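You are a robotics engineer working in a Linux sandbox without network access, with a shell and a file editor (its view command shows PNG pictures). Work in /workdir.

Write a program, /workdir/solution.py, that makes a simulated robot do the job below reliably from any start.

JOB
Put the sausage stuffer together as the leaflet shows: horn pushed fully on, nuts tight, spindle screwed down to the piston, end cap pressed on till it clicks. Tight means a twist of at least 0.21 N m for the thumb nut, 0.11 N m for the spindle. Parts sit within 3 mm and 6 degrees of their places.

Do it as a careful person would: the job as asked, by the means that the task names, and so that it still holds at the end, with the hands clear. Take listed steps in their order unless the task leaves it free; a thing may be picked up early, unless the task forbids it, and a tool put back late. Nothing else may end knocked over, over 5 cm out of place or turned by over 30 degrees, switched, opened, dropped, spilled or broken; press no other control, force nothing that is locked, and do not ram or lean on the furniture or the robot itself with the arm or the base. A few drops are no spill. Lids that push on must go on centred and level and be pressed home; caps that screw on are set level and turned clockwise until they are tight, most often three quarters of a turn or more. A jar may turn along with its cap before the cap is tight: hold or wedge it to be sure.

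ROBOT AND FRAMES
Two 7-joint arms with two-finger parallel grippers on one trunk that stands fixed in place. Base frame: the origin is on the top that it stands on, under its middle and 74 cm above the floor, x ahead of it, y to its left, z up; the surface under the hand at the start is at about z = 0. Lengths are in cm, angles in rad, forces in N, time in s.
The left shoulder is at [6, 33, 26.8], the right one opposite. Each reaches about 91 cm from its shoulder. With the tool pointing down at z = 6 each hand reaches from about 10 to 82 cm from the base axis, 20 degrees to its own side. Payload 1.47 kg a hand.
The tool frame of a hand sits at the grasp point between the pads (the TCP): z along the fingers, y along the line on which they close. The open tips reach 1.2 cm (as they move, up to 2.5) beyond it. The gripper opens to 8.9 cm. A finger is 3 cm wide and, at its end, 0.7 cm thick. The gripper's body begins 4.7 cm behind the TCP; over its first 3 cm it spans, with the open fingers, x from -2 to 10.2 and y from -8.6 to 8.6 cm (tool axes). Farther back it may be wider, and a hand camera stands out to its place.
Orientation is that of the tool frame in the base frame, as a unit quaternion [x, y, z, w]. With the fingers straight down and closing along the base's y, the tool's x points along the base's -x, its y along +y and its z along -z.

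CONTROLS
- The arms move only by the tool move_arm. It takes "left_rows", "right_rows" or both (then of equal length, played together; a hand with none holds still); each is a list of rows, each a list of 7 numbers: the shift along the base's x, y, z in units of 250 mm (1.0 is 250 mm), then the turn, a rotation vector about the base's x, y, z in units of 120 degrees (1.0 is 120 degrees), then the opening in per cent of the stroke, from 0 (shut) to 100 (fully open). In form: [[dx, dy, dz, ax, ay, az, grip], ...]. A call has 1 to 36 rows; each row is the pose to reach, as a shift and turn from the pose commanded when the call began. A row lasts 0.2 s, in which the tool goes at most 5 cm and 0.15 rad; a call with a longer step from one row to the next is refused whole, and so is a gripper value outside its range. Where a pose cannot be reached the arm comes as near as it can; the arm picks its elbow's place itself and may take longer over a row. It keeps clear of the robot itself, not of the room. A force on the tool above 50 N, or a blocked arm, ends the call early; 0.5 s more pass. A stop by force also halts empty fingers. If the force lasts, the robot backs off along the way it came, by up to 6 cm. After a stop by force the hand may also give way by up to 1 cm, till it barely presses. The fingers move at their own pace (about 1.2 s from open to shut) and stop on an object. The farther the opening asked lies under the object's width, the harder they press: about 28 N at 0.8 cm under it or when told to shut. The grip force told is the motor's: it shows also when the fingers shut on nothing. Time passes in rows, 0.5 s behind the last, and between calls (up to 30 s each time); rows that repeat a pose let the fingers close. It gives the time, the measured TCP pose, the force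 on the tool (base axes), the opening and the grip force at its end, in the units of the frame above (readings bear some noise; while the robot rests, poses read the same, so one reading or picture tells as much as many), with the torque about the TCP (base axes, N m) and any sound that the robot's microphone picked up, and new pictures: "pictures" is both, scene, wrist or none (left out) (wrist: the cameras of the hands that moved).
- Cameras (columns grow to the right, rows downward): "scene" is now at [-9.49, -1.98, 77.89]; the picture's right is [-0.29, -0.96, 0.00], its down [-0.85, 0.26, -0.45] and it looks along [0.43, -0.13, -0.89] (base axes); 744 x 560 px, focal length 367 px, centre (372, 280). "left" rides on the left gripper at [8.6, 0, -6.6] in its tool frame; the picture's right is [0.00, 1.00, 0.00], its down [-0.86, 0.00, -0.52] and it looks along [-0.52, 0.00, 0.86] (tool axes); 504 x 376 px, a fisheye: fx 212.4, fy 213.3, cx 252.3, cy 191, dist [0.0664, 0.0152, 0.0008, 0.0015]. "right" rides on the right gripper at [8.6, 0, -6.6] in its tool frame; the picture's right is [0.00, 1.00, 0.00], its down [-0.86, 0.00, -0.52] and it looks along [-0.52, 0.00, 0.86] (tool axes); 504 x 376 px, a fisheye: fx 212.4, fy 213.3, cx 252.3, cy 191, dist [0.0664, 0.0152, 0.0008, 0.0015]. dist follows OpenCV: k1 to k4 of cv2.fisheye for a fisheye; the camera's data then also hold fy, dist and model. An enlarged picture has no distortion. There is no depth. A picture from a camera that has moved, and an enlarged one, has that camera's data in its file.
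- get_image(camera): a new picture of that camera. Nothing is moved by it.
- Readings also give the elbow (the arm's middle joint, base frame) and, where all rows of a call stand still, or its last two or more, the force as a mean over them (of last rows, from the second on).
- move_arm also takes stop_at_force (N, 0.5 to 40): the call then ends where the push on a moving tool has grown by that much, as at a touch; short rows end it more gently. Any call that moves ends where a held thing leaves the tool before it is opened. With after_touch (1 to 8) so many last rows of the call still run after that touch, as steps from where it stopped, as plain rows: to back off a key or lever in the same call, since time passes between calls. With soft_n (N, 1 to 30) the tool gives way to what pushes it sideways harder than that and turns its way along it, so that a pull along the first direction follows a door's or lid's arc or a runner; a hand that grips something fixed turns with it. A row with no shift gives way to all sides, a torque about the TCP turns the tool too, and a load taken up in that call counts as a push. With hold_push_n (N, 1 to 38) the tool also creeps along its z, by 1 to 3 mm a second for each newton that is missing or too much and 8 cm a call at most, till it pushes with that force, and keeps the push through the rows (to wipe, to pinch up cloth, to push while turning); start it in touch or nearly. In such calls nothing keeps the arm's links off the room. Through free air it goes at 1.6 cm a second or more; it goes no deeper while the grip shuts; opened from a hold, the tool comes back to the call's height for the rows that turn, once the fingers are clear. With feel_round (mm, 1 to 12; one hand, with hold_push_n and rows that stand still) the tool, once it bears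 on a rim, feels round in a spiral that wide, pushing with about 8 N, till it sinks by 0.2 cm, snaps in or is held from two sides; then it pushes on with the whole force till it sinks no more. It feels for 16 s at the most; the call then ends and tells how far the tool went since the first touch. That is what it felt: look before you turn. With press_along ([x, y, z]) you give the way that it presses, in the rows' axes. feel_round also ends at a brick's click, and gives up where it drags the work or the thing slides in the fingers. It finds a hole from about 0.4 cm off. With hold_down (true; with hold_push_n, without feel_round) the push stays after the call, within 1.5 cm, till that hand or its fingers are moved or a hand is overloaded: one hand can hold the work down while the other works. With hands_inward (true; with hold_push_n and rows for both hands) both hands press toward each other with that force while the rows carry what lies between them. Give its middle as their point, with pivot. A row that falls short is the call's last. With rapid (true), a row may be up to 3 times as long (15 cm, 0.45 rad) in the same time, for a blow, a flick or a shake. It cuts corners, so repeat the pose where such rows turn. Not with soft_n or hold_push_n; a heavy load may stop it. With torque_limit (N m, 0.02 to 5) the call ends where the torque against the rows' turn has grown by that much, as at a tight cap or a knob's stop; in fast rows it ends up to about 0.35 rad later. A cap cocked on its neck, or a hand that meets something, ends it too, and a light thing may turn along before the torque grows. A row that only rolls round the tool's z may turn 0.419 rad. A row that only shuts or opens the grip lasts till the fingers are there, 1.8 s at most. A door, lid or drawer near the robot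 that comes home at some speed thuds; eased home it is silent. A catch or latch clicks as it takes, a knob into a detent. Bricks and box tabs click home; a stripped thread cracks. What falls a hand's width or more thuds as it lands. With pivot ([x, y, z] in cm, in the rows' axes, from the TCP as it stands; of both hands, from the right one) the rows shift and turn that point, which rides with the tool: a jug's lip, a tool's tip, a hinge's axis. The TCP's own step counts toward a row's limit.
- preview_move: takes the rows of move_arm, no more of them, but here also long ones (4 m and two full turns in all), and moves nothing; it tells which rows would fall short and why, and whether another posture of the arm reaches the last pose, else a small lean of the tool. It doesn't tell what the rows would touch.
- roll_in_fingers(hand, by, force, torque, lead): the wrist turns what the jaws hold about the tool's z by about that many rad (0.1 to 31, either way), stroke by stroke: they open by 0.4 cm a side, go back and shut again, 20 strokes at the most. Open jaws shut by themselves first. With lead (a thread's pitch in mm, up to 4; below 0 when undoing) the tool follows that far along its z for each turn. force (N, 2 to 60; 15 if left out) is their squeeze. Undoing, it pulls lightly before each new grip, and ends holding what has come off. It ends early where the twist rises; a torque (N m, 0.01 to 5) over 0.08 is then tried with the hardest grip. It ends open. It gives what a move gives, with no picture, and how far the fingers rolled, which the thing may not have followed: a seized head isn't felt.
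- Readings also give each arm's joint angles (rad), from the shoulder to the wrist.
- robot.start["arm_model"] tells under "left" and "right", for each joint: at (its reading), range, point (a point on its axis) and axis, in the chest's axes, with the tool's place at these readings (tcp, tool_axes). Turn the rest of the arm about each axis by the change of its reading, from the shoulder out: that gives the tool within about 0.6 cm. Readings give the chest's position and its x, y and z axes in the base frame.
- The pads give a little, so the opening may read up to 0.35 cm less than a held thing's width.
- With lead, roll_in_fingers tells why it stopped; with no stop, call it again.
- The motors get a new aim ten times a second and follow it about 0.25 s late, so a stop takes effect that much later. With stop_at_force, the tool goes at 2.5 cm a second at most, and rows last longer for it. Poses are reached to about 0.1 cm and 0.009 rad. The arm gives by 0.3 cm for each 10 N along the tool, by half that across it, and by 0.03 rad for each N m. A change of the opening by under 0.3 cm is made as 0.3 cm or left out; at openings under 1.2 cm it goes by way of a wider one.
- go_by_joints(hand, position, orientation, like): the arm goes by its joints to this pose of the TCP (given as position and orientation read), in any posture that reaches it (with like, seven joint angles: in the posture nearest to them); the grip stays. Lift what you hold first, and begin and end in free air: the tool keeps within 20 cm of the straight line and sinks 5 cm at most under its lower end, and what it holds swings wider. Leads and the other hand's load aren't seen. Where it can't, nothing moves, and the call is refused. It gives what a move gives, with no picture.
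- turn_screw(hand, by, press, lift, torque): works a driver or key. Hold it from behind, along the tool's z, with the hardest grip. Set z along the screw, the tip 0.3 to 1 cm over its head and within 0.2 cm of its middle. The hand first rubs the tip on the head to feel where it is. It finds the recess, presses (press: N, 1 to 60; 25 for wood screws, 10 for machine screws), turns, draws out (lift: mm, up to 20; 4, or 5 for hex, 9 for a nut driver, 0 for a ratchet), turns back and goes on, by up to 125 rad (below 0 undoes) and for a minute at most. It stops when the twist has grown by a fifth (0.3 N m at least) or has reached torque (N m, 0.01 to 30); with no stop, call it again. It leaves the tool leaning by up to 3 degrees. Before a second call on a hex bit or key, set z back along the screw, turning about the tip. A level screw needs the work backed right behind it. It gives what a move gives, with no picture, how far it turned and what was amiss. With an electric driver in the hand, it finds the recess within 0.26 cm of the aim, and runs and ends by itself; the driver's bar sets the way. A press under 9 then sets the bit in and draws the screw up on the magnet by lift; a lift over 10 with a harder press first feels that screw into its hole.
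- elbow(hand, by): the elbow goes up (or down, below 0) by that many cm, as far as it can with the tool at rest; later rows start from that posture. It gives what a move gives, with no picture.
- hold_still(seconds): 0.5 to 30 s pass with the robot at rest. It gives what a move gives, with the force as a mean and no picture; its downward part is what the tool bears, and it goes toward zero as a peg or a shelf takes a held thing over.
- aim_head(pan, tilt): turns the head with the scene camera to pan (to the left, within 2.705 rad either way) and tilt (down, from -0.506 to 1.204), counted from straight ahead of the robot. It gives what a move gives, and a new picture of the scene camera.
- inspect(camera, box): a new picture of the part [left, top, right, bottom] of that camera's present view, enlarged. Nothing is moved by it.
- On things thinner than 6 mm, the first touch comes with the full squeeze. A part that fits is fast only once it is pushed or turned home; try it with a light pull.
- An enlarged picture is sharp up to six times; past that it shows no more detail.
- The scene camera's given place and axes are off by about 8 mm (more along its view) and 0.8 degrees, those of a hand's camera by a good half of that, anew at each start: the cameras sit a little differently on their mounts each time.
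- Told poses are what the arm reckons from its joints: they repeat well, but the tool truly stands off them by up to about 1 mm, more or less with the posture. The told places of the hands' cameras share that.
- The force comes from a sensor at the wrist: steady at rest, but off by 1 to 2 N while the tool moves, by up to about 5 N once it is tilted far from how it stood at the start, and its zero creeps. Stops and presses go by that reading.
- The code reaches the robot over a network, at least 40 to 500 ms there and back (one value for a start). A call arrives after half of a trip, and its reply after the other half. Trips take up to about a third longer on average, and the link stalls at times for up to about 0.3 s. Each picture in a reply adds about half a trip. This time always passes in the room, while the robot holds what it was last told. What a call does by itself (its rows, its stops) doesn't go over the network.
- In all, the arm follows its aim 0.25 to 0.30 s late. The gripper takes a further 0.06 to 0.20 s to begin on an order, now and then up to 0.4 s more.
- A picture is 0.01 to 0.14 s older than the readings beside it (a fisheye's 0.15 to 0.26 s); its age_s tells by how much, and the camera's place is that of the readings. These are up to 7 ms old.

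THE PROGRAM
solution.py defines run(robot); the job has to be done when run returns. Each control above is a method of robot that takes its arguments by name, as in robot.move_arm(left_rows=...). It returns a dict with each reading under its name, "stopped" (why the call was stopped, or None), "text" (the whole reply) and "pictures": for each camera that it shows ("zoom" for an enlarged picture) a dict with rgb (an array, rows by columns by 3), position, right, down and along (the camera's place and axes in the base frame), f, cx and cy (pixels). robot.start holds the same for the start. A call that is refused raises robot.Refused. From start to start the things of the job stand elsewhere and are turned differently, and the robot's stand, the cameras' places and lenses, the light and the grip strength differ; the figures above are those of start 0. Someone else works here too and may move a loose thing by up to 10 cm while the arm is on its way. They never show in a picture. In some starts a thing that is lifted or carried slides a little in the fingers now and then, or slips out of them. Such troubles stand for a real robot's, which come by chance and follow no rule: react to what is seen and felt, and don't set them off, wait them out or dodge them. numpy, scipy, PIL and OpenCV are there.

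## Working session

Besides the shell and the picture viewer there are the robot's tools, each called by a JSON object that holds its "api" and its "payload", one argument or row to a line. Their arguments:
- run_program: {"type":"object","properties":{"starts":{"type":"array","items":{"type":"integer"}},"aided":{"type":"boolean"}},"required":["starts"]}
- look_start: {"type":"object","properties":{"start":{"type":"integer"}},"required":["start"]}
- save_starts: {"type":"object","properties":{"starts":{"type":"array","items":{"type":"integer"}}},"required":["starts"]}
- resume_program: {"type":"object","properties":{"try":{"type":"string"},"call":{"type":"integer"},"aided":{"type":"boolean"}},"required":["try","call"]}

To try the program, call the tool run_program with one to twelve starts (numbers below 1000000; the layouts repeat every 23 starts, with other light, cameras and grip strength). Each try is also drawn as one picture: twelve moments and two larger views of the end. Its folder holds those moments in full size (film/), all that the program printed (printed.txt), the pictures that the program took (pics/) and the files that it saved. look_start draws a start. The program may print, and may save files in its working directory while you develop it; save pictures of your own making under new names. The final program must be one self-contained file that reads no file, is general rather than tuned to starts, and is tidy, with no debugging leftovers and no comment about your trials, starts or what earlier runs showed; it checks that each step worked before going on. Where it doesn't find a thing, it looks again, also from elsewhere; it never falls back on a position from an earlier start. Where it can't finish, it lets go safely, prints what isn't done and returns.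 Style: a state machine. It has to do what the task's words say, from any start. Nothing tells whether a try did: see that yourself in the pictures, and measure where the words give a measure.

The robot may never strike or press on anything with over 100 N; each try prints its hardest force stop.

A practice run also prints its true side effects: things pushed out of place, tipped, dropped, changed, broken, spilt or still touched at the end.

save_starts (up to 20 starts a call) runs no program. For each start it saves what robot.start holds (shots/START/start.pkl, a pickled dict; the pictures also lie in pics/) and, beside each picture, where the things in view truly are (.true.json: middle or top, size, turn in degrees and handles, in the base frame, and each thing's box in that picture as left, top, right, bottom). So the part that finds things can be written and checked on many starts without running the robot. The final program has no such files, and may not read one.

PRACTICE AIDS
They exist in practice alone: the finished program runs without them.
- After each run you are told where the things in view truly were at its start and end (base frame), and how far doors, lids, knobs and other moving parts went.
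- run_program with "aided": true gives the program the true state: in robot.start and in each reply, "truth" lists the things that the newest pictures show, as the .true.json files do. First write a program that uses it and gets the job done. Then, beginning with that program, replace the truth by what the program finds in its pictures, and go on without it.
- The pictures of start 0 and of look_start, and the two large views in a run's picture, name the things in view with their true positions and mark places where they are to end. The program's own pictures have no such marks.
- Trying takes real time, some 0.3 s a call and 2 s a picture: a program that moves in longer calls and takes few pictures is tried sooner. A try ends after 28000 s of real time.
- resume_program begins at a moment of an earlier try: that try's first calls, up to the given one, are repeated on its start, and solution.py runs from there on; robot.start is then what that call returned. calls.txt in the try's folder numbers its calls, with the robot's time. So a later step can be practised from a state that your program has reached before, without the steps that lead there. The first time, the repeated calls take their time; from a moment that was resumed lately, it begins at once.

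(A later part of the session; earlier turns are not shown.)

{"api": "run_program", "payload": {
  "starts": [208,209,210,211,212,213,214,215,216,217,218,219]
}}

```text
start 208: the program ran to its end; ended at 1672 s after 665 calls; force stops 0; side effects: none; picture: runs/056_start208/film.png
truly, at the start (base frame, cm): stuffer base middle [28.9, -17.4, 7.9], turned -93.0 degrees; drip dish middle [30.7, -53.0, 1.1], turned -72.0 degrees; stuffer barrel middle [32.2, -37.3, 5.0], turned 84.0 degrees; stuffing horn middle [37.6, 3.6, 2.7], turned -60.0 degrees; piston middle [18.4, -38.1, 2.1], turned -67.0 degrees; crossbar middle [43.3, -40.6, 0.6], turned -96.0 degrees; spacer ring middle [8.0, -4.4, 0.4], turned 166.0 degrees; crank middle [32.3, 17.2, 2.2], turned -36.0 degrees; thumb nut middle [13.1, -23.2, 0.7], turned -130.0 degrees; thumb nut middle [38.3, -52.8, 0.7], turned 148.0 degrees; spindle middle [40.8, -2.0, 6.6], turned -60.0 degrees; end cap middle [46.7, 16.1, 0.9], turned 89.0 degrees; parts rest middle [39.0, 1.0, 1.6], turned -60.0 degrees; leaflet middle [61.2, -19.6, 13.3], turned -92.0 degrees
truly, at the end (base frame, cm): stuffer base middle [29.0, -17.4, 7.9], turned -93.0 degrees; drip dish middle [22.8, -17.1, 2.1], turned -135.0 degrees; stuffer barrel middle [31.7, -17.5, 6.0], turned -93.0 degrees; stuffing horn middle [25.2, -17.3, 5.2], turned 88.0 degrees; piston middle [33.4, -17.7, 9.9], turned 144.0 degrees; crossbar middle [33.6, -17.6, 13.6], turned -93.0 degrees; spacer ring middle [33.6, -17.6, 21.3], turned -137.0 degrees; crank middle [33.4, -20.8, 23.8], turned -93.0 degrees; thumb nut middle [33.2, -23.4, 14.9], turned 30.0 degrees; thumb nut middle [33.8, -11.8, 14.9], turned -171.0 degrees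; spindle middle [33.6, -17.6, 18.0], turned -92.0 degrees; end cap middle [33.6, -17.6, 23.6], turned 56.0 degrees
horn: the left arm was stopped in row 13 (left hand): the held thing left the tool; the commanded pose is now the measured one
horn: the left arm was stopped in row 4 (left hand): the held thing left the tool; the commanded pose is now the measured one
crossbar: the fingers don't hold it (they are 0.0 cm apart)
The stuffer is put together.

start 209: the program ran to its end; ended at 1638 s after 681 calls; force stops 0; side effects: none; picture: runs/056_start209/film.png
truly, at the start (base frame, cm): stuffer base middle [38.4, 13.3, 7.9], turned -93.0 degrees; drip dish middle [21.0, 13.6, 1.1], turned 40.0 degrees; stuffer barrel middle [28.8, -1.9, 5.0], turned -57.0 degrees; stuffing horn middle [27.5, 33.5, 2.7], turned -90.0 degrees; piston middle [10.6, -22.6, 2.1], turned -131.0 degrees; crossbar middle [44.9, -16.6, 0.6], turned 80.0 degrees; spacer ring middle [45.5, 40.6, 0.4], turned 10.0 degrees; crank middle [20.6, 47.0, 2.2], turned -58.0 degrees; thumb nut middle [17.7, -14.9, 0.7], turned -65.0 degrees; thumb nut middle [36.9, -34.7, 0.7], turned 163.0 degrees; spindle middle [27.4, 27.0, 6.6], turned -90.0 degrees; end cap middle [13.5, 27.8, 0.9], turned -163.0 degrees; leaflet middle [60.5, 13.3, 13.3], turned -88.0 degrees; parts rest middle [27.4, 30.5, 1.6], turned -90.0 degrees
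truly, at the end (base frame, cm): stuffer base middle [38.4, 13.3, 7.9], turned -93.0 degrees; drip dish middle [32.1, 13.5, 2.1], turned 38.0 degrees; stuffer barrel middle [41.2, 13.2, 6.0], turned -93.0 degrees; stuffing horn middle [34.8, 13.6, 5.2], turned -93.0 degrees; piston middle [42.9, 13.1, 9.9], turned -103.0 degrees; crossbar middle [43.0, 13.0, 13.6], turned 87.0 degrees; spacer ring middle [43.0, 13.0, 21.3], turned -25.0 degrees; crank middle [42.9, 9.8, 23.8], turned -92.0 degrees; thumb nut middle [42.6, 7.3, 14.9], turned -55.0 degrees; thumb nut middle [43.2, 18.9, 14.9], turned -153.0 degrees; spindle middle [43.0, 13.0, 18.0], turned -92.0 degrees; end cap middle [43.0, 13.0, 23.6], turned -165.0 degrees
dish: it isn't where it was
cap: the hand doesn't get down to it: None
cap: the hand doesn't get down to it: None
The stuffer is put together.

start 210: the program ran to its end; ended at 1402 s after 676 calls; force stops 0; side effects: none; picture: runs/056_start210/film.png
truly, at the start (base frame, cm): stuffer base middle [22.2, -17.6, 7.9], turned 4.0 degrees; drip dish middle [31.5, -52.4, 1.1], turned 111.0 degrees; stuffer barrel middle [30.9, -35.2, 5.0], turned 51.0 degrees; stuffing horn middle [29.6, 5.1, 2.7], turned -97.0 degrees; piston middle [8.0, -48.5, 2.1], turned 17.0 degrees; crossbar middle [55.2, -35.2, 0.6], turned -176.0 degrees; spacer ring middle [34.5, -15.0, 0.4], turned -55.0 degrees; crank middle [32.2, 15.7, 2.2], turned -109.0 degrees; thumb nut middle [54.6, -42.5, 0.7], turned -161.0 degrees; thumb nut middle [41.2, -33.0, 0.7], turned -138.0 degrees; spindle middle [28.7, -1.3, 6.6], turned -97.0 degrees; end cap middle [19.1, -2.7, 0.9], turned 113.0 degrees; leaflet middle [58.5, -8.5, 13.3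], turned -88.0 degrees; parts rest middle [29.2, 2.2, 1.6], turned -97.0 degrees
truly, at the end (base frame, cm): stuffer base middle [22.2, -17.6, 7.9], turned 4.0 degrees; drip dish middle [22.6, -23.8, 2.1], turned 175.0 degrees; stuffer barrel middle [22.0, -14.8, 6.0], turned 3.0 degrees; stuffing horn middle [22.4, -21.2, 5.2], turned 3.0 degrees; piston middle [22.0, -13.1, 9.9], turned -99.0 degrees; crossbar middle [21.9, -13.0, 13.6], turned 4.0 degrees; spacer ring middle [21.9, -13.0, 21.3], turned -79.0 degrees; crank middle [25.1, -12.7, 23.8], turned 4.0 degrees; thumb nut middle [16.1, -13.5, 14.9], turned -115.0 degrees; thumb nut middle [27.7, -12.7, 14.9], turned -119.0 degrees; spindle middle [21.9, -13.0, 18.0], turned -116.0 degrees; end cap middle [21.9, -13.0, 23.6], turned 116.0 degrees
The stuffer is put together.

start 211: the program ran to its end; ended at 1764 s after 929 calls; force stops 0; side effects: none; picture: runs/056_start211/film.png
truly, at the start (base frame, cm): stuffer base middle [29.3, 4.2, 7.9], turned -93.0 degrees; drip dish middle [39.4, -23.7, 1.1], turned 152.0 degrees; stuffer barrel middle [27.7, -15.0, 5.0], turned -8.0 degrees; stuffing horn middle [34.4, 27.5, 2.7], turned -79.0 degrees; piston middle [17.9, -11.7, 2.1], turned -125.0 degrees; crossbar middle [36.3, -41.8, 0.6], turned -88.0 degrees; spacer ring middle [44.4, 37.6, 0.4], turned 20.0 degrees; crank middle [49.8, 28.9, 2.2], turned -176.0 degrees; thumb nut middle [20.6, -27.4, 0.7], turned 122.0 degrees; thumb nut middle [41.6, -9.2, 0.7], turned 101.0 degrees; spindle middle [35.6, 21.1, 6.6], turned -79.0 degrees; end cap middle [15.8, 29.2, 0.9], turned 4.0 degrees; leaflet middle [57.7, -7.5, 13.3], turned -94.0 degrees; parts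 rest middle [34.9, 24.5, 1.6], turned -79.0 degrees
truly, at the end (base frame, cm): stuffer base middle [29.4, 4.2, 7.9], turned -93.0 degrees; drip dish middle [23.0, 4.5, 2.1], turned 149.0 degrees; stuffer barrel middle [32.2, 4.1, 6.0], turned -94.0 degrees; stuffing horn middle [25.7, 4.5, 5.2], turned -94.0 degrees; piston middle [33.9, 3.9, 9.9], turned -101.0 degrees; crossbar middle [33.9, 4.1, 13.6], turned -93.0 degrees; spacer ring middle [33.9, 4.1, 21.3], turned -29.0 degrees; crank middle [33.0, 0.8, 24.3], turned -104.0 degrees; thumb nut middle [34.1, 9.8, 14.9], turned 138.0 degrees; thumb nut middle [33.6, -1.8, 14.9], turned 116.0 degrees; spindle middle [33.9, 4.1, 18.0], turned -90.0 degrees; end cap middle [15.8, 29.2, 0.9], turned 4.0 degrees
crank: it sticks 0.7 cm short
crank: it sticks 0.8 cm short
crank: it sticks 0.7 cm short
crank: it sticks 0.8 cm short
crank: it sticks 0.8 cm short
crank: it sticks 0.9 cm short
crank: it sticks 0.8 cm short
crank: it sticks 0.8 cm short
crank: it sticks 0.7 cm short
crank: it isn't where it was
crank: it sticks 0.7 cm short
crank: it sticks 0.8 cm short
crank: it sticks 0.8 cm short
crank: it sticks 0.7 cm short
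crank: it sticks 0.8 cm short
crank: it sticks 0.7 cm short
Not done: crank, cap

start 212: the program ran to its end; ended at 1868 s after 868 calls; force stops 0; side effects: none; picture: runs/056_start212/film.png
truly, at the start (base frame, cm): stuffer base middle [20.7, 14.0, 7.9], turned -89.0 degrees; drip dish middle [18.5, -1.1, 1.1], turned 37.0 degrees; stuffer barrel middle [21.9, -13.3, 5.0], turned 123.0 degrees; stuffing horn middle [24.9, 37.6, 2.7], turned -70.0 degrees; piston middle [3.9, -16.5, 2.1], turned -29.0 degrees; crossbar middle [32.1, -13.4, 0.6], turned -89.0 degrees; spacer ring middle [36.0, 44.1, 0.4], turned 67.0 degrees; crank middle [35.4, 4.2, 2.2], turned -109.0 degrees; thumb nut middle [14.0, -25.7, 0.7], turned -32.0 degrees; thumb nut middle [9.8, -1.5, 0.7], turned -42.0 degrees; spindle middle [27.0, 31.5, 6.6], turned -70.0 degrees; end cap middle [13.6, 48.7, 0.9], turned -13.0 degrees; leaflet middle [50.1, 9.7, 13.3], turned -88.0 degrees; parts rest middle [25.8, 34.8, 1.6], turned -70.0 degrees
truly, at the end (base frame, cm): stuffer base middle [20.7, 14.1, 7.9], turned -88.0 degrees; drip dish middle [14.5, 13.9, 2.1], turned 39.0 degrees; stuffer barrel middle [23.5, 14.1, 6.0], turned -87.0 degrees; stuffing horn middle [17.1, 13.8, 5.2], turned -87.0 degrees; piston middle [25.2, 14.1, 9.9], turned 92.0 degrees; crossbar middle [25.3, 14.2, 13.6], turned -88.0 degrees; spacer ring middle [25.3, 14.1, 21.3], turned 16.0 degrees; crank middle [25.4, 11.0, 23.8], turned -88.0 degrees; thumb nut middle [25.4, 8.4, 14.9], turned -177.0 degrees; thumb nut middle [25.0, 20.0, 14.9], turned -25.0 degrees; spindle middle [25.3, 14.2, 18.0], turned -88.0 degrees; end cap middle [25.3, 14.2, 23.6], turned -131.0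 degrees
The stuffer is put together.

start 213: the program ran to its end; ended at 1562 s after 587 calls; force stops 0; side effects: none; picture: runs/056_start213/film.png
truly, at the start (base frame, cm): stuffer base middle [30.8, 4.5, 7.9], turned -92.0 degrees; drip dish middle [16.0, -9.2, 1.1], turned -37.0 degrees; stuffer barrel middle [37.5, -14.8, 5.0], turned 86.0 degrees; stuffing horn middle [33.4, 24.1, 2.7], turned -95.0 degrees; piston middle [35.2, -39.2, 2.1], turned 60.0 degrees; crossbar middle [21.4, -28.8, 0.6], turned 159.0 degrees; spacer ring middle [29.2, 34.8, 0.4], turned -2.0 degrees; crank middle [16.1, 22.1, 2.2], turned 66.0 degrees; thumb nut middle [48.5, -28.7, 0.7], turned 11.0 degrees; thumb nut middle [35.7, -24.7, 0.7], turned -94.0 degrees; spindle middle [32.8, 17.6, 6.6], turned -95.0 degrees; end cap middle [44.3, 27.7, 0.9], turned 145.0 degrees; leaflet middle [57.4, 1.5, 13.3], turned -98.0 degrees; parts rest middle [33.1, 21.1, 1.6], turned -95.0 degrees
truly, at the end (base frame, cm): stuffer base middle [30.8, 4.5, 7.9], turned -92.0 degrees; drip dish middle [24.5, 4.8, 2.1], turned -39.0 degrees; stuffer barrel middle [33.6, 4.4, 6.0], turned -93.0 degrees; stuffing horn middle [27.2, 4.7, 5.1], turned -95.0 degrees; piston middle [35.4, 4.4, 9.9], turned 123.0 degrees; crossbar middle [35.4, 4.3, 13.6], turned -92.0 degrees; spacer ring middle [35.4, 4.3, 21.3], turned -31.0 degrees; crank middle [35.4, 1.1, 23.8], turned -89.0 degrees; thumb nut middle [35.5, 10.1, 14.9], turned 59.0 degrees; thumb nut middle [35.1, -1.5, 14.9], turned -83.0 degrees; spindle middle [35.4, 4.3, 18.0], turned -89.0 degrees; end cap middle [35.4, 4.3, 23.6], turned 119.0 degrees
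horn: the right arm was stopped in row 6 (right hand): the held thing left the tool; the commanded pose is now the measured one
The stuffer is put together.

start 214: the program ran to its end; ended at 158 s after 169 calls; force stops 0; side effects: none; picture: runs/056_start214/film.png
truly, at the start (base frame, cm): stuffer base middle [29.4, 12.2, 7.9], turned -83.0 degrees; drip dish middle [26.6, -35.7, 1.1], turned 73.0 degrees; stuffer barrel middle [17.1, -14.7, 5.0], turned 110.0 degrees; stuffing horn middle [25.8, 32.7, 2.7], turned -79.0 degrees; piston middle [32.4, -14.8, 2.1], turned -29.0 degrees; crossbar middle [40.7, -6.9, 0.6], turned -86.0 degrees; spacer ring middle [46.3, 8.9, 0.4], turned 109.0 degrees; crank middle [36.7, 45.4, 2.2], turned 26.0 degrees; thumb nut middle [32.2, -22.2, 0.7], turned 127.0 degrees; thumb nut middle [16.1, -1.3, 0.7], turned 110.0 degrees; spindle middle [27.0, 26.3, 6.6], turned -79.0 degrees; end cap middle [13.7, 12.9, 0.9], turned 97.0 degrees; leaflet middle [60.1, 8.4, 13.3], turned -90.0 degrees; parts rest middle [26.3, 29.7, 1.6], turned -79.0 degrees
truly, at the end (base frame, cm): stuffer base middle [29.4, 12.2, 7.9], turned -83.0 degrees; drip dish middle [26.6, -35.7, 1.1], turned 73.0 degrees; stuffer barrel middle [17.1, -14.7, 5.0], turned 110.0 degrees; stuffing horn middle [25.8, 32.7, 2.7], turned -79.0 degrees; piston middle [32.4, -14.8, 2.1], turned -29.0 degrees; crossbar middle [40.7, -6.9, 0.6], turned -86.0 degrees; spacer ring middle [46.3, 8.9, 0.4], turned 109.0 degrees; crank middle [36.7, 45.4, 2.2], turned 26.0 degrees; thumb nut middle [32.2, -22.2, 0.7], turned 127.0 degrees; thumb nut middle [16.1, -1.3, 0.7], turned 110.0 degrees; spindle middle [27.0, 26.3,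 6.6], turned -79.0 degrees; end cap middle [13.7, 12.9, 0.9], turned 97.0 degrees
dish: the base isn't where it was
dish: the base and the leaflet don't both show
dish: the base and the leaflet don't both show
dish: the base and the leaflet don't both show
dish: the base and the leaflet don't both show
dish: the base and the leaflet don't both show
dish: the base and the leaflet don't both show
dish: the base and the leaflet don't both show
dish: the base and the leaflet don't both show
dish: the base and the leaflet don't both show
dish: the base and the leaflet don't both show
dish: the base and the leaflet don't both show
dish: the base and the leaflet don't both show
dish: the base and the leaflet don't both show
dish: the base and the leaflet don't both show
dish: the base and the leaflet don't both show
Not done: dish, barrel, horn, piston, crossbar, first nut, second nut, spindle, ring, crank, cap

start 215: the program ran to its end; ended at 2011 s after 948 calls; force stops 0; side effects: none; picture: runs/056_start215/film.png
truly, at the start (base frame, cm): stuffer base middle [16.1, 10.3, 7.9], turned -92.0 degrees; drip dish middle [17.6, -14.4, 1.1], turned 107.0 degrees; stuffer barrel middle [31.6, -1.1, 5.0], turned 175.0 degrees; stuffing horn middle [22.2, 31.1, 2.7], turned -86.0 degrees; piston middle [29.7, -13.5, 2.1], turned 76.0 degrees; crossbar middle [44.5, -4.7, 0.6], turned -70.0 degrees; spacer ring middle [31.5, 51.6, 0.4], turned -51.0 degrees; crank middle [27.6, 39.1, 2.2], turned -160.0 degrees; thumb nut middle [38.7, -24.8, 0.7], turned 106.0 degrees; thumb nut middle [44.9, -18.1, 0.7], turned -18.0 degrees; spindle middle [22.6, 24.6, 6.6], turned -86.0 degrees; end cap middle [42.3, 22.0, 0.9], turned 25.0 degrees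; leaflet middle [61.2, 5.9, 13.3], turned -88.0 degrees; parts rest middle [22.3, 28.1, 1.6], turned -86.0 degrees
truly, at the end (base frame, cm): stuffer base middle [16.1, 10.4, 7.9], turned -91.0 degrees; drip dish middle [9.8, 10.5, 2.1], turned -104.0 degrees; stuffer barrel middle [18.9, 10.3, 6.0], turned -93.0 degrees; stuffing horn middle [12.4, 10.6, 5.2], turned -93.0 degrees; piston middle [20.6, 10.2, 9.9], turned 78.0 degrees; crossbar middle [20.6, 10.3, 13.6], turned -91.0 degrees; spacer ring middle [20.7, 10.2, 21.3], turned -147.0 degrees; crank middle [36.7, 35.5, 4.4], turned -120.0 degrees; thumb nut middle [20.5, 4.5, 14.9], turned 87.0 degrees; thumb nut middle [20.8, 16.1, 14.9], turned -32.0 degrees; spindle middle [20.6, 10.3, 18.0], turned -96.0 degrees; end cap middle [42.3, 22.0, 0.9], turned 25.0 degrees; parts rest middle [22.3, 28.0, 1.6], turned -86.0 degrees
piston: the fingers don't hold it (they are 0.0 cm apart)
spindle: the fingers don't hold it (they are 0.0 cm apart)
crank: the fingers don't hold it (they are 0.0 cm apart)
crank: it isn't where it was
crank: the left arm was stopped in row 4 (left hand): the held thing left the tool; the commanded pose is now the measured one
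crank: it isn't where it was
Not found: crank
Not done: crank, cap

start 216: the program ran to its end; ended at 1313 s after 575 calls; force stops 0; side effects: none; picture: runs/056_start216/film.png
truly, at the start (base frame, cm): stuffer base middle [34.7, -10.6, 7.9], turned -90.0 degrees; drip dish middle [46.1, -41.7, 1.1], turned 60.0 degrees; stuffer barrel middle [11.3, -8.5, 5.0], turned -115.0 degrees; stuffing horn middle [30.3, 8.6, 2.7], turned -90.0 degrees; piston middle [39.3, -31.2, 2.1], turned 62.0 degrees; crossbar middle [23.1, -27.4, 0.6], turned -5.0 degrees; spacer ring middle [20.3, 4.1, 0.4], turned -109.0 degrees; crank middle [30.4, 21.0, 2.2], turned -65.0 degrees; thumb nut middle [38.0, -23.8, 0.7], turned -43.0 degrees; thumb nut middle [39.2, -49.2, 0.7], turned 67.0 degrees; spindle middle [30.2, 2.1, 6.6], turned -90.0 degrees; end cap middle [38.0, 20.9, 0.9], turned 49.0 degrees; leaflet middle [60.4, -12.5, 13.3], turned -90.0 degrees; parts rest middle [30.2, 5.6, 1.6], turned -90.0 degrees
truly, at the end (base frame, cm): stuffer base middle [34.7, -10.6, 7.9], turned -90.0 degrees; drip dish middle [28.4, -10.6, 2.1], turned 120.0 degrees; stuffer barrel middle [37.5, -10.6, 6.0], turned -89.0 degrees; stuffing horn middle [31.0, -10.7, 5.2], turned -89.0 degrees; piston middle [39.2, -10.5, 9.9], turned 93.0 degrees; crossbar middle [39.3, -10.6, 13.6], turned 89.0 degrees; spacer ring middle [39.3, -10.6, 21.3], turned -135.0 degrees; crank middle [39.3, -13.8, 23.8], turned -90.0 degrees; thumb nut middle [39.2, -4.8, 14.9], turned -27.0 degrees; thumb nut middle [39.2, -16.4, 14.9], turned 105.0 degrees; spindle middle [39.3, -10.6, 18.0], turned -89.0 degrees; end cap middle [39.3, -10.6, 23.6], turned 15.0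 degrees
barrel: it isn't where it was
The stuffer is put together.

start 217: the program ran to its end; ended at 1352 s after 582 calls; force stops 0; side effects: none; picture: runs/056_start217/film.png
truly, at the start (base frame, cm): stuffer base middle [20.5, 9.4, 7.9], turned -86.0 degrees; drip dish middle [14.4, -8.9, 1.1], turned 2.0 degrees; stuffer barrel middle [28.6, -14.9, 5.0], turned 151.0 degrees; stuffing horn middle [26.3, 32.8, 2.7], turned -61.0 degrees; piston middle [43.7, -25.7, 2.1], turned -120.0 degrees; crossbar middle [41.8, 3.6, 0.6], turned -61.0 degrees; spacer ring middle [41.8, 49.1, 0.4], turned 23.0 degrees; crank middle [27.1, 50.8, 2.2], turned 2.0 degrees; thumb nut middle [28.3, -27.1, 0.7], turned -17.0 degrees; thumb nut middle [33.8, -34.9, 0.7], turned 93.0 degrees; spindle middle [29.4, 27.1, 6.6], turned -61.0 degrees; end cap middle [42.5, 20.4, 0.9], turned -121.0 degrees; leaflet middle [60.2, 16.7, 13.3], turned -89.0 degrees; parts rest middle [27.7, 30.1, 1.6], turned -61.0 degrees
truly, at the end (base frame, cm): stuffer base middle [20.5, 9.5, 7.9], turned -86.0 degrees; drip dish middle [14.2, 9.0, 2.1], turned 5.0 degrees; stuffer barrel middle [23.3, 9.6, 6.0], turned -86.0 degrees; stuffing horn middle [16.8, 9.2, 5.2], turned -86.0 degrees; piston middle [25.0, 9.8, 9.9], turned -57.0 degrees; crossbar middle [25.1, 9.8, 13.6], turned -86.0 degrees; spacer ring middle [25.1, 9.8, 21.3], turned -69.0 degrees; crank middle [25.3, 6.7, 23.8], turned -85.0 degrees; thumb nut middle [25.4, 4.0, 14.9], turned -31.0 degrees; thumb nut middle [24.6, 15.6, 14.9], turned 141.0 degrees; spindle middle [25.1, 9.8, 18.0], turned -85.0 degrees; end cap middle [25.1, 9.8, 23.6], turned -146.0 degrees
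The stuffer is put together.

start 218: the program ran to its end; ended at 1300 s after 578 calls; force stops 0; side effects: none; picture: runs/056_start218/film.png
truly, at the start (base frame, cm): stuffer base middle [39.3, -19.6, 7.9], turned -9.0 degrees; drip dish middle [18.6, -59.0, 1.1], turned 163.0 degrees; stuffer barrel middle [19.3, -31.7, 5.0], turned -54.0 degrees; stuffing horn middle [26.7, 4.6, 2.7], turned -76.0 degrees; piston middle [45.6, -62.7, 2.1], turned 4.0 degrees; crossbar middle [40.3, -40.4, 0.6], turned 72.0 degrees; spacer ring middle [36.5, 19.3, 0.4], turned -154.0 degrees; crank middle [43.0, 1.0, 2.2], turned 144.0 degrees; thumb nut middle [25.1, -44.1, 0.7], turned 177.0 degrees; thumb nut middle [23.9, -13.7, 0.7], turned 150.0 degrees; spindle middle [28.2, -1.8, 6.6], turned -76.0 degrees; end cap middle [14.1, -2.9, 0.9], turned 31.0 degrees; parts rest middle [27.3, 1.6, 1.6], turned -76.0 degrees; leaflet middle [60.6, -17.9, 13.3], turned -90.0 degrees
truly, at the end (base frame, cm): stuffer base middle [39.3, -19.6, 7.9], turned -9.0 degrees; drip dish middle [38.4, -25.8, 2.1], turned -127.0 degrees; stuffer barrel middle [39.7, -16.9, 6.0], turned -9.0 degrees; stuffing horn middle [38.7, -23.2, 5.2], turned -9.0 degrees; piston middle [40.0, -15.1, 9.9], turned 57.0 degrees; crossbar middle [40.0, -15.1, 13.6], turned 171.0 degrees; spacer ring middle [40.0, -15.1, 21.3], turned 170.0 degrees; crank middle [43.1, -15.4, 23.8], turned -6.0 degrees; thumb nut middle [34.3, -14.3, 14.9], turned 171.0 degrees; thumb nut middle [45.7, -16.1, 14.9], turned 125.0 degrees; spindle middle [40.0, -15.1, 18.0], turned -126.0 degrees; end cap middle [40.0, -15.1, 23.6], turned 8.0 degrees
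dish: the fingers don't hold it (they are 4.5 cm apart)
dish: it isn't where it was
horn: the fingers don't hold it (they are 5.2 cm apart)
The stuffer is put together.

start 219: the program ran to its end; ended at 1321 s after 601 calls; force stops 0; side effects: none; picture: runs/056_start219/film.png
truly, at the start (base frame, cm): stuffer base middle [29.9, 3.9, 7.9], turned -87.0 degrees; drip dish middle [9.8, 2.3, 1.1], turned -38.0 degrees; stuffer barrel middle [31.5, -14.3, 5.0], turned -132.0 degrees; stuffing horn middle [33.6, 25.2, 2.7], turned -86.0 degrees; piston middle [19.0, -38.3, 2.1], turned 9.0 degrees; crossbar middle [45.0, -29.5, 0.6], turned -80.0 degrees; spacer ring middle [25.1, 20.1, 0.4], turned -166.0 degrees; crank middle [46.7, -3.3, 2.2], turned -91.0 degrees; thumb nut middle [41.5, -16.0, 0.7], turned -51.0 degrees; thumb nut middle [37.8, -24.7, 0.7], turned 24.0 degrees; spindle middle [34.0, 18.7, 6.6], turned -86.0 degrees; end cap middle [46.3, 24.3, 0.9], turned -65.0 degrees; leaflet middle [61.3, -0.2, 13.3], turned -91.0 degrees; parts rest middle [33.7, 22.2, 1.6], turned -86.0 degrees
truly, at the end (base frame, cm): stuffer base middle [29.9, 4.0, 7.9], turned -87.0 degrees; drip dish middle [23.6, 3.6, 2.1], turned -156.0 degrees; stuffer barrel middle [32.7, 4.1, 6.0], turned -88.0 degrees; stuffing horn middle [26.3, 3.8, 5.2], turned -88.0 degrees; piston middle [34.5, 4.1, 9.9], turned 71.0 degrees; crossbar middle [34.4, 4.2, 13.6], turned -88.0 degrees; spacer ring middle [34.4, 4.1, 21.3], turned 168.0 degrees; crank middle [34.5, 1.0, 23.8], turned -87.0 degrees; thumb nut middle [34.2, 9.9, 14.9], turned -28.0 degrees; thumb nut middle [34.7, -1.6, 14.9], turned 43.0 degrees; spindle middle [34.4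, 4.2, 18.0], turned -86.0 degrees; end cap middle [34.4, 4.2, 23.6], turned -62.0 degrees
second nut: it sticks 0.7 cm short
The stuffer is put together.
```

```bash
cd /workdir; grep -c "is put together" /tmp/m_all.txt; ls runs/056_start214 runs/056_start214/pics | head -80; head -60 runs/056_start214/calls.txt | cut -c1-200
```

```text
23
runs/056_start214:
calls.txt
film
film.png
pics
printed.txt
solution.py

runs/056_start214/pics:
000_left.json
000_left.png
000_right.json
000_right.png
000_scene.json
000_scene.png
001_scene.json
001_scene.png
007_scene.json
007_scene.png
008_zoom.json
008_zoom.png
009_zoom.json
009_zoom.png
010_zoom.json
010_zoom.png
011_zoom.json
011_zoom.png
012_zoom.json
012_zoom.png
013_zoom.json
013_zoom.png
019_zoom.json
019_zoom.png
020_zoom.json
020_zoom.png
024_zoom.json
024_zoom.png
025_zoom.json
025_zoom.png
029_zoom.json
029_zoom.png
030_zoom.json
030_zoom.png
033_zoom.json
033_zoom.png
041_scene.json
041_scene.png
042_zoom.json
042_zoom.png
043_zoom.json
043_zoom.png
044_zoom.json
044_zoom.png
045_zoom.json
045_zoom.png
046_zoom.json
046_zoom.png
047_zoom.json
047_zoom.png
051_scene.json
051_scene.png
052_zoom.json
052_zoom.png
053_zoom.json
053_zoom.png
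054_zoom.json
054_zoom.png
055_zoom.json
055_zoom.png
056_zoom.json
056_zoom.png
057_zoom.json
057_zoom.png
061_scene.json
061_scene.png
062_zoom.json
062_zoom.png
063_zoom.json
063_zoom.png
064_zoom.json
1 1.1 s aim_head
2 3.3 s go_by_joints
3 5.4 s go_by_joints
4 7.5 s go_by_joints
5 9.0 s go_by_joints
6 10.1 s aim_head
7 10.3 s inspect
8 10.4 s inspect
9 10.6 s inspect
10 10.8 s inspect
11 10.9 s inspect
12 11.1 s inspect
13 21.4 s go_by_joints
14 22.9 s go_by_joints
15 23.7 s go_by_joints
16 24.8 s hold_still
17 24.9 s inspect
18 25.6 s inspect
19 28.2 s go_by_joints
20 29.4 s hold_still
21 29.5 s inspect
22 29.8 s inspect
23 32.4 s go_by_joints
24 33.5 s hold_still
25 33.6 s inspect
26 33.9 s inspect
27 36.5 s go_by_joints
28 37.6 s hold_still
29 37.7 s inspect
30 39.1 s move_arm
31 41.1 s move_arm
32 42.6 s go_by_joints
33 44.2 s go_by_joints
34 45.7 s go_by_joints
35 46.8 s aim_head
36 47.0 s inspect
37 47.2 s inspect
38 47.4 s inspect
39 47.5 s inspect
40 47.9 s inspect
41 48.1 s inspect
42 52.1 s move_arm
43 53.1 s go_by_joints
44 54.3 s aim_head
45 54.4 s inspect
46 54.6 s inspect
47 54.8 s inspect
48 54.9 s inspect
49 55.1 s inspect
50 55.2 s inspect
51 59.3 s move_arm
52 60.3 s go_by_joints
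53 61.5 s aim_head
54 61.6 s inspect
55 61.8 s inspect
56 62.0 s inspect
57 62.2 s inspect
58 62.4 s inspect
59 62.5 s inspect
60 66.7 s move_arm
```

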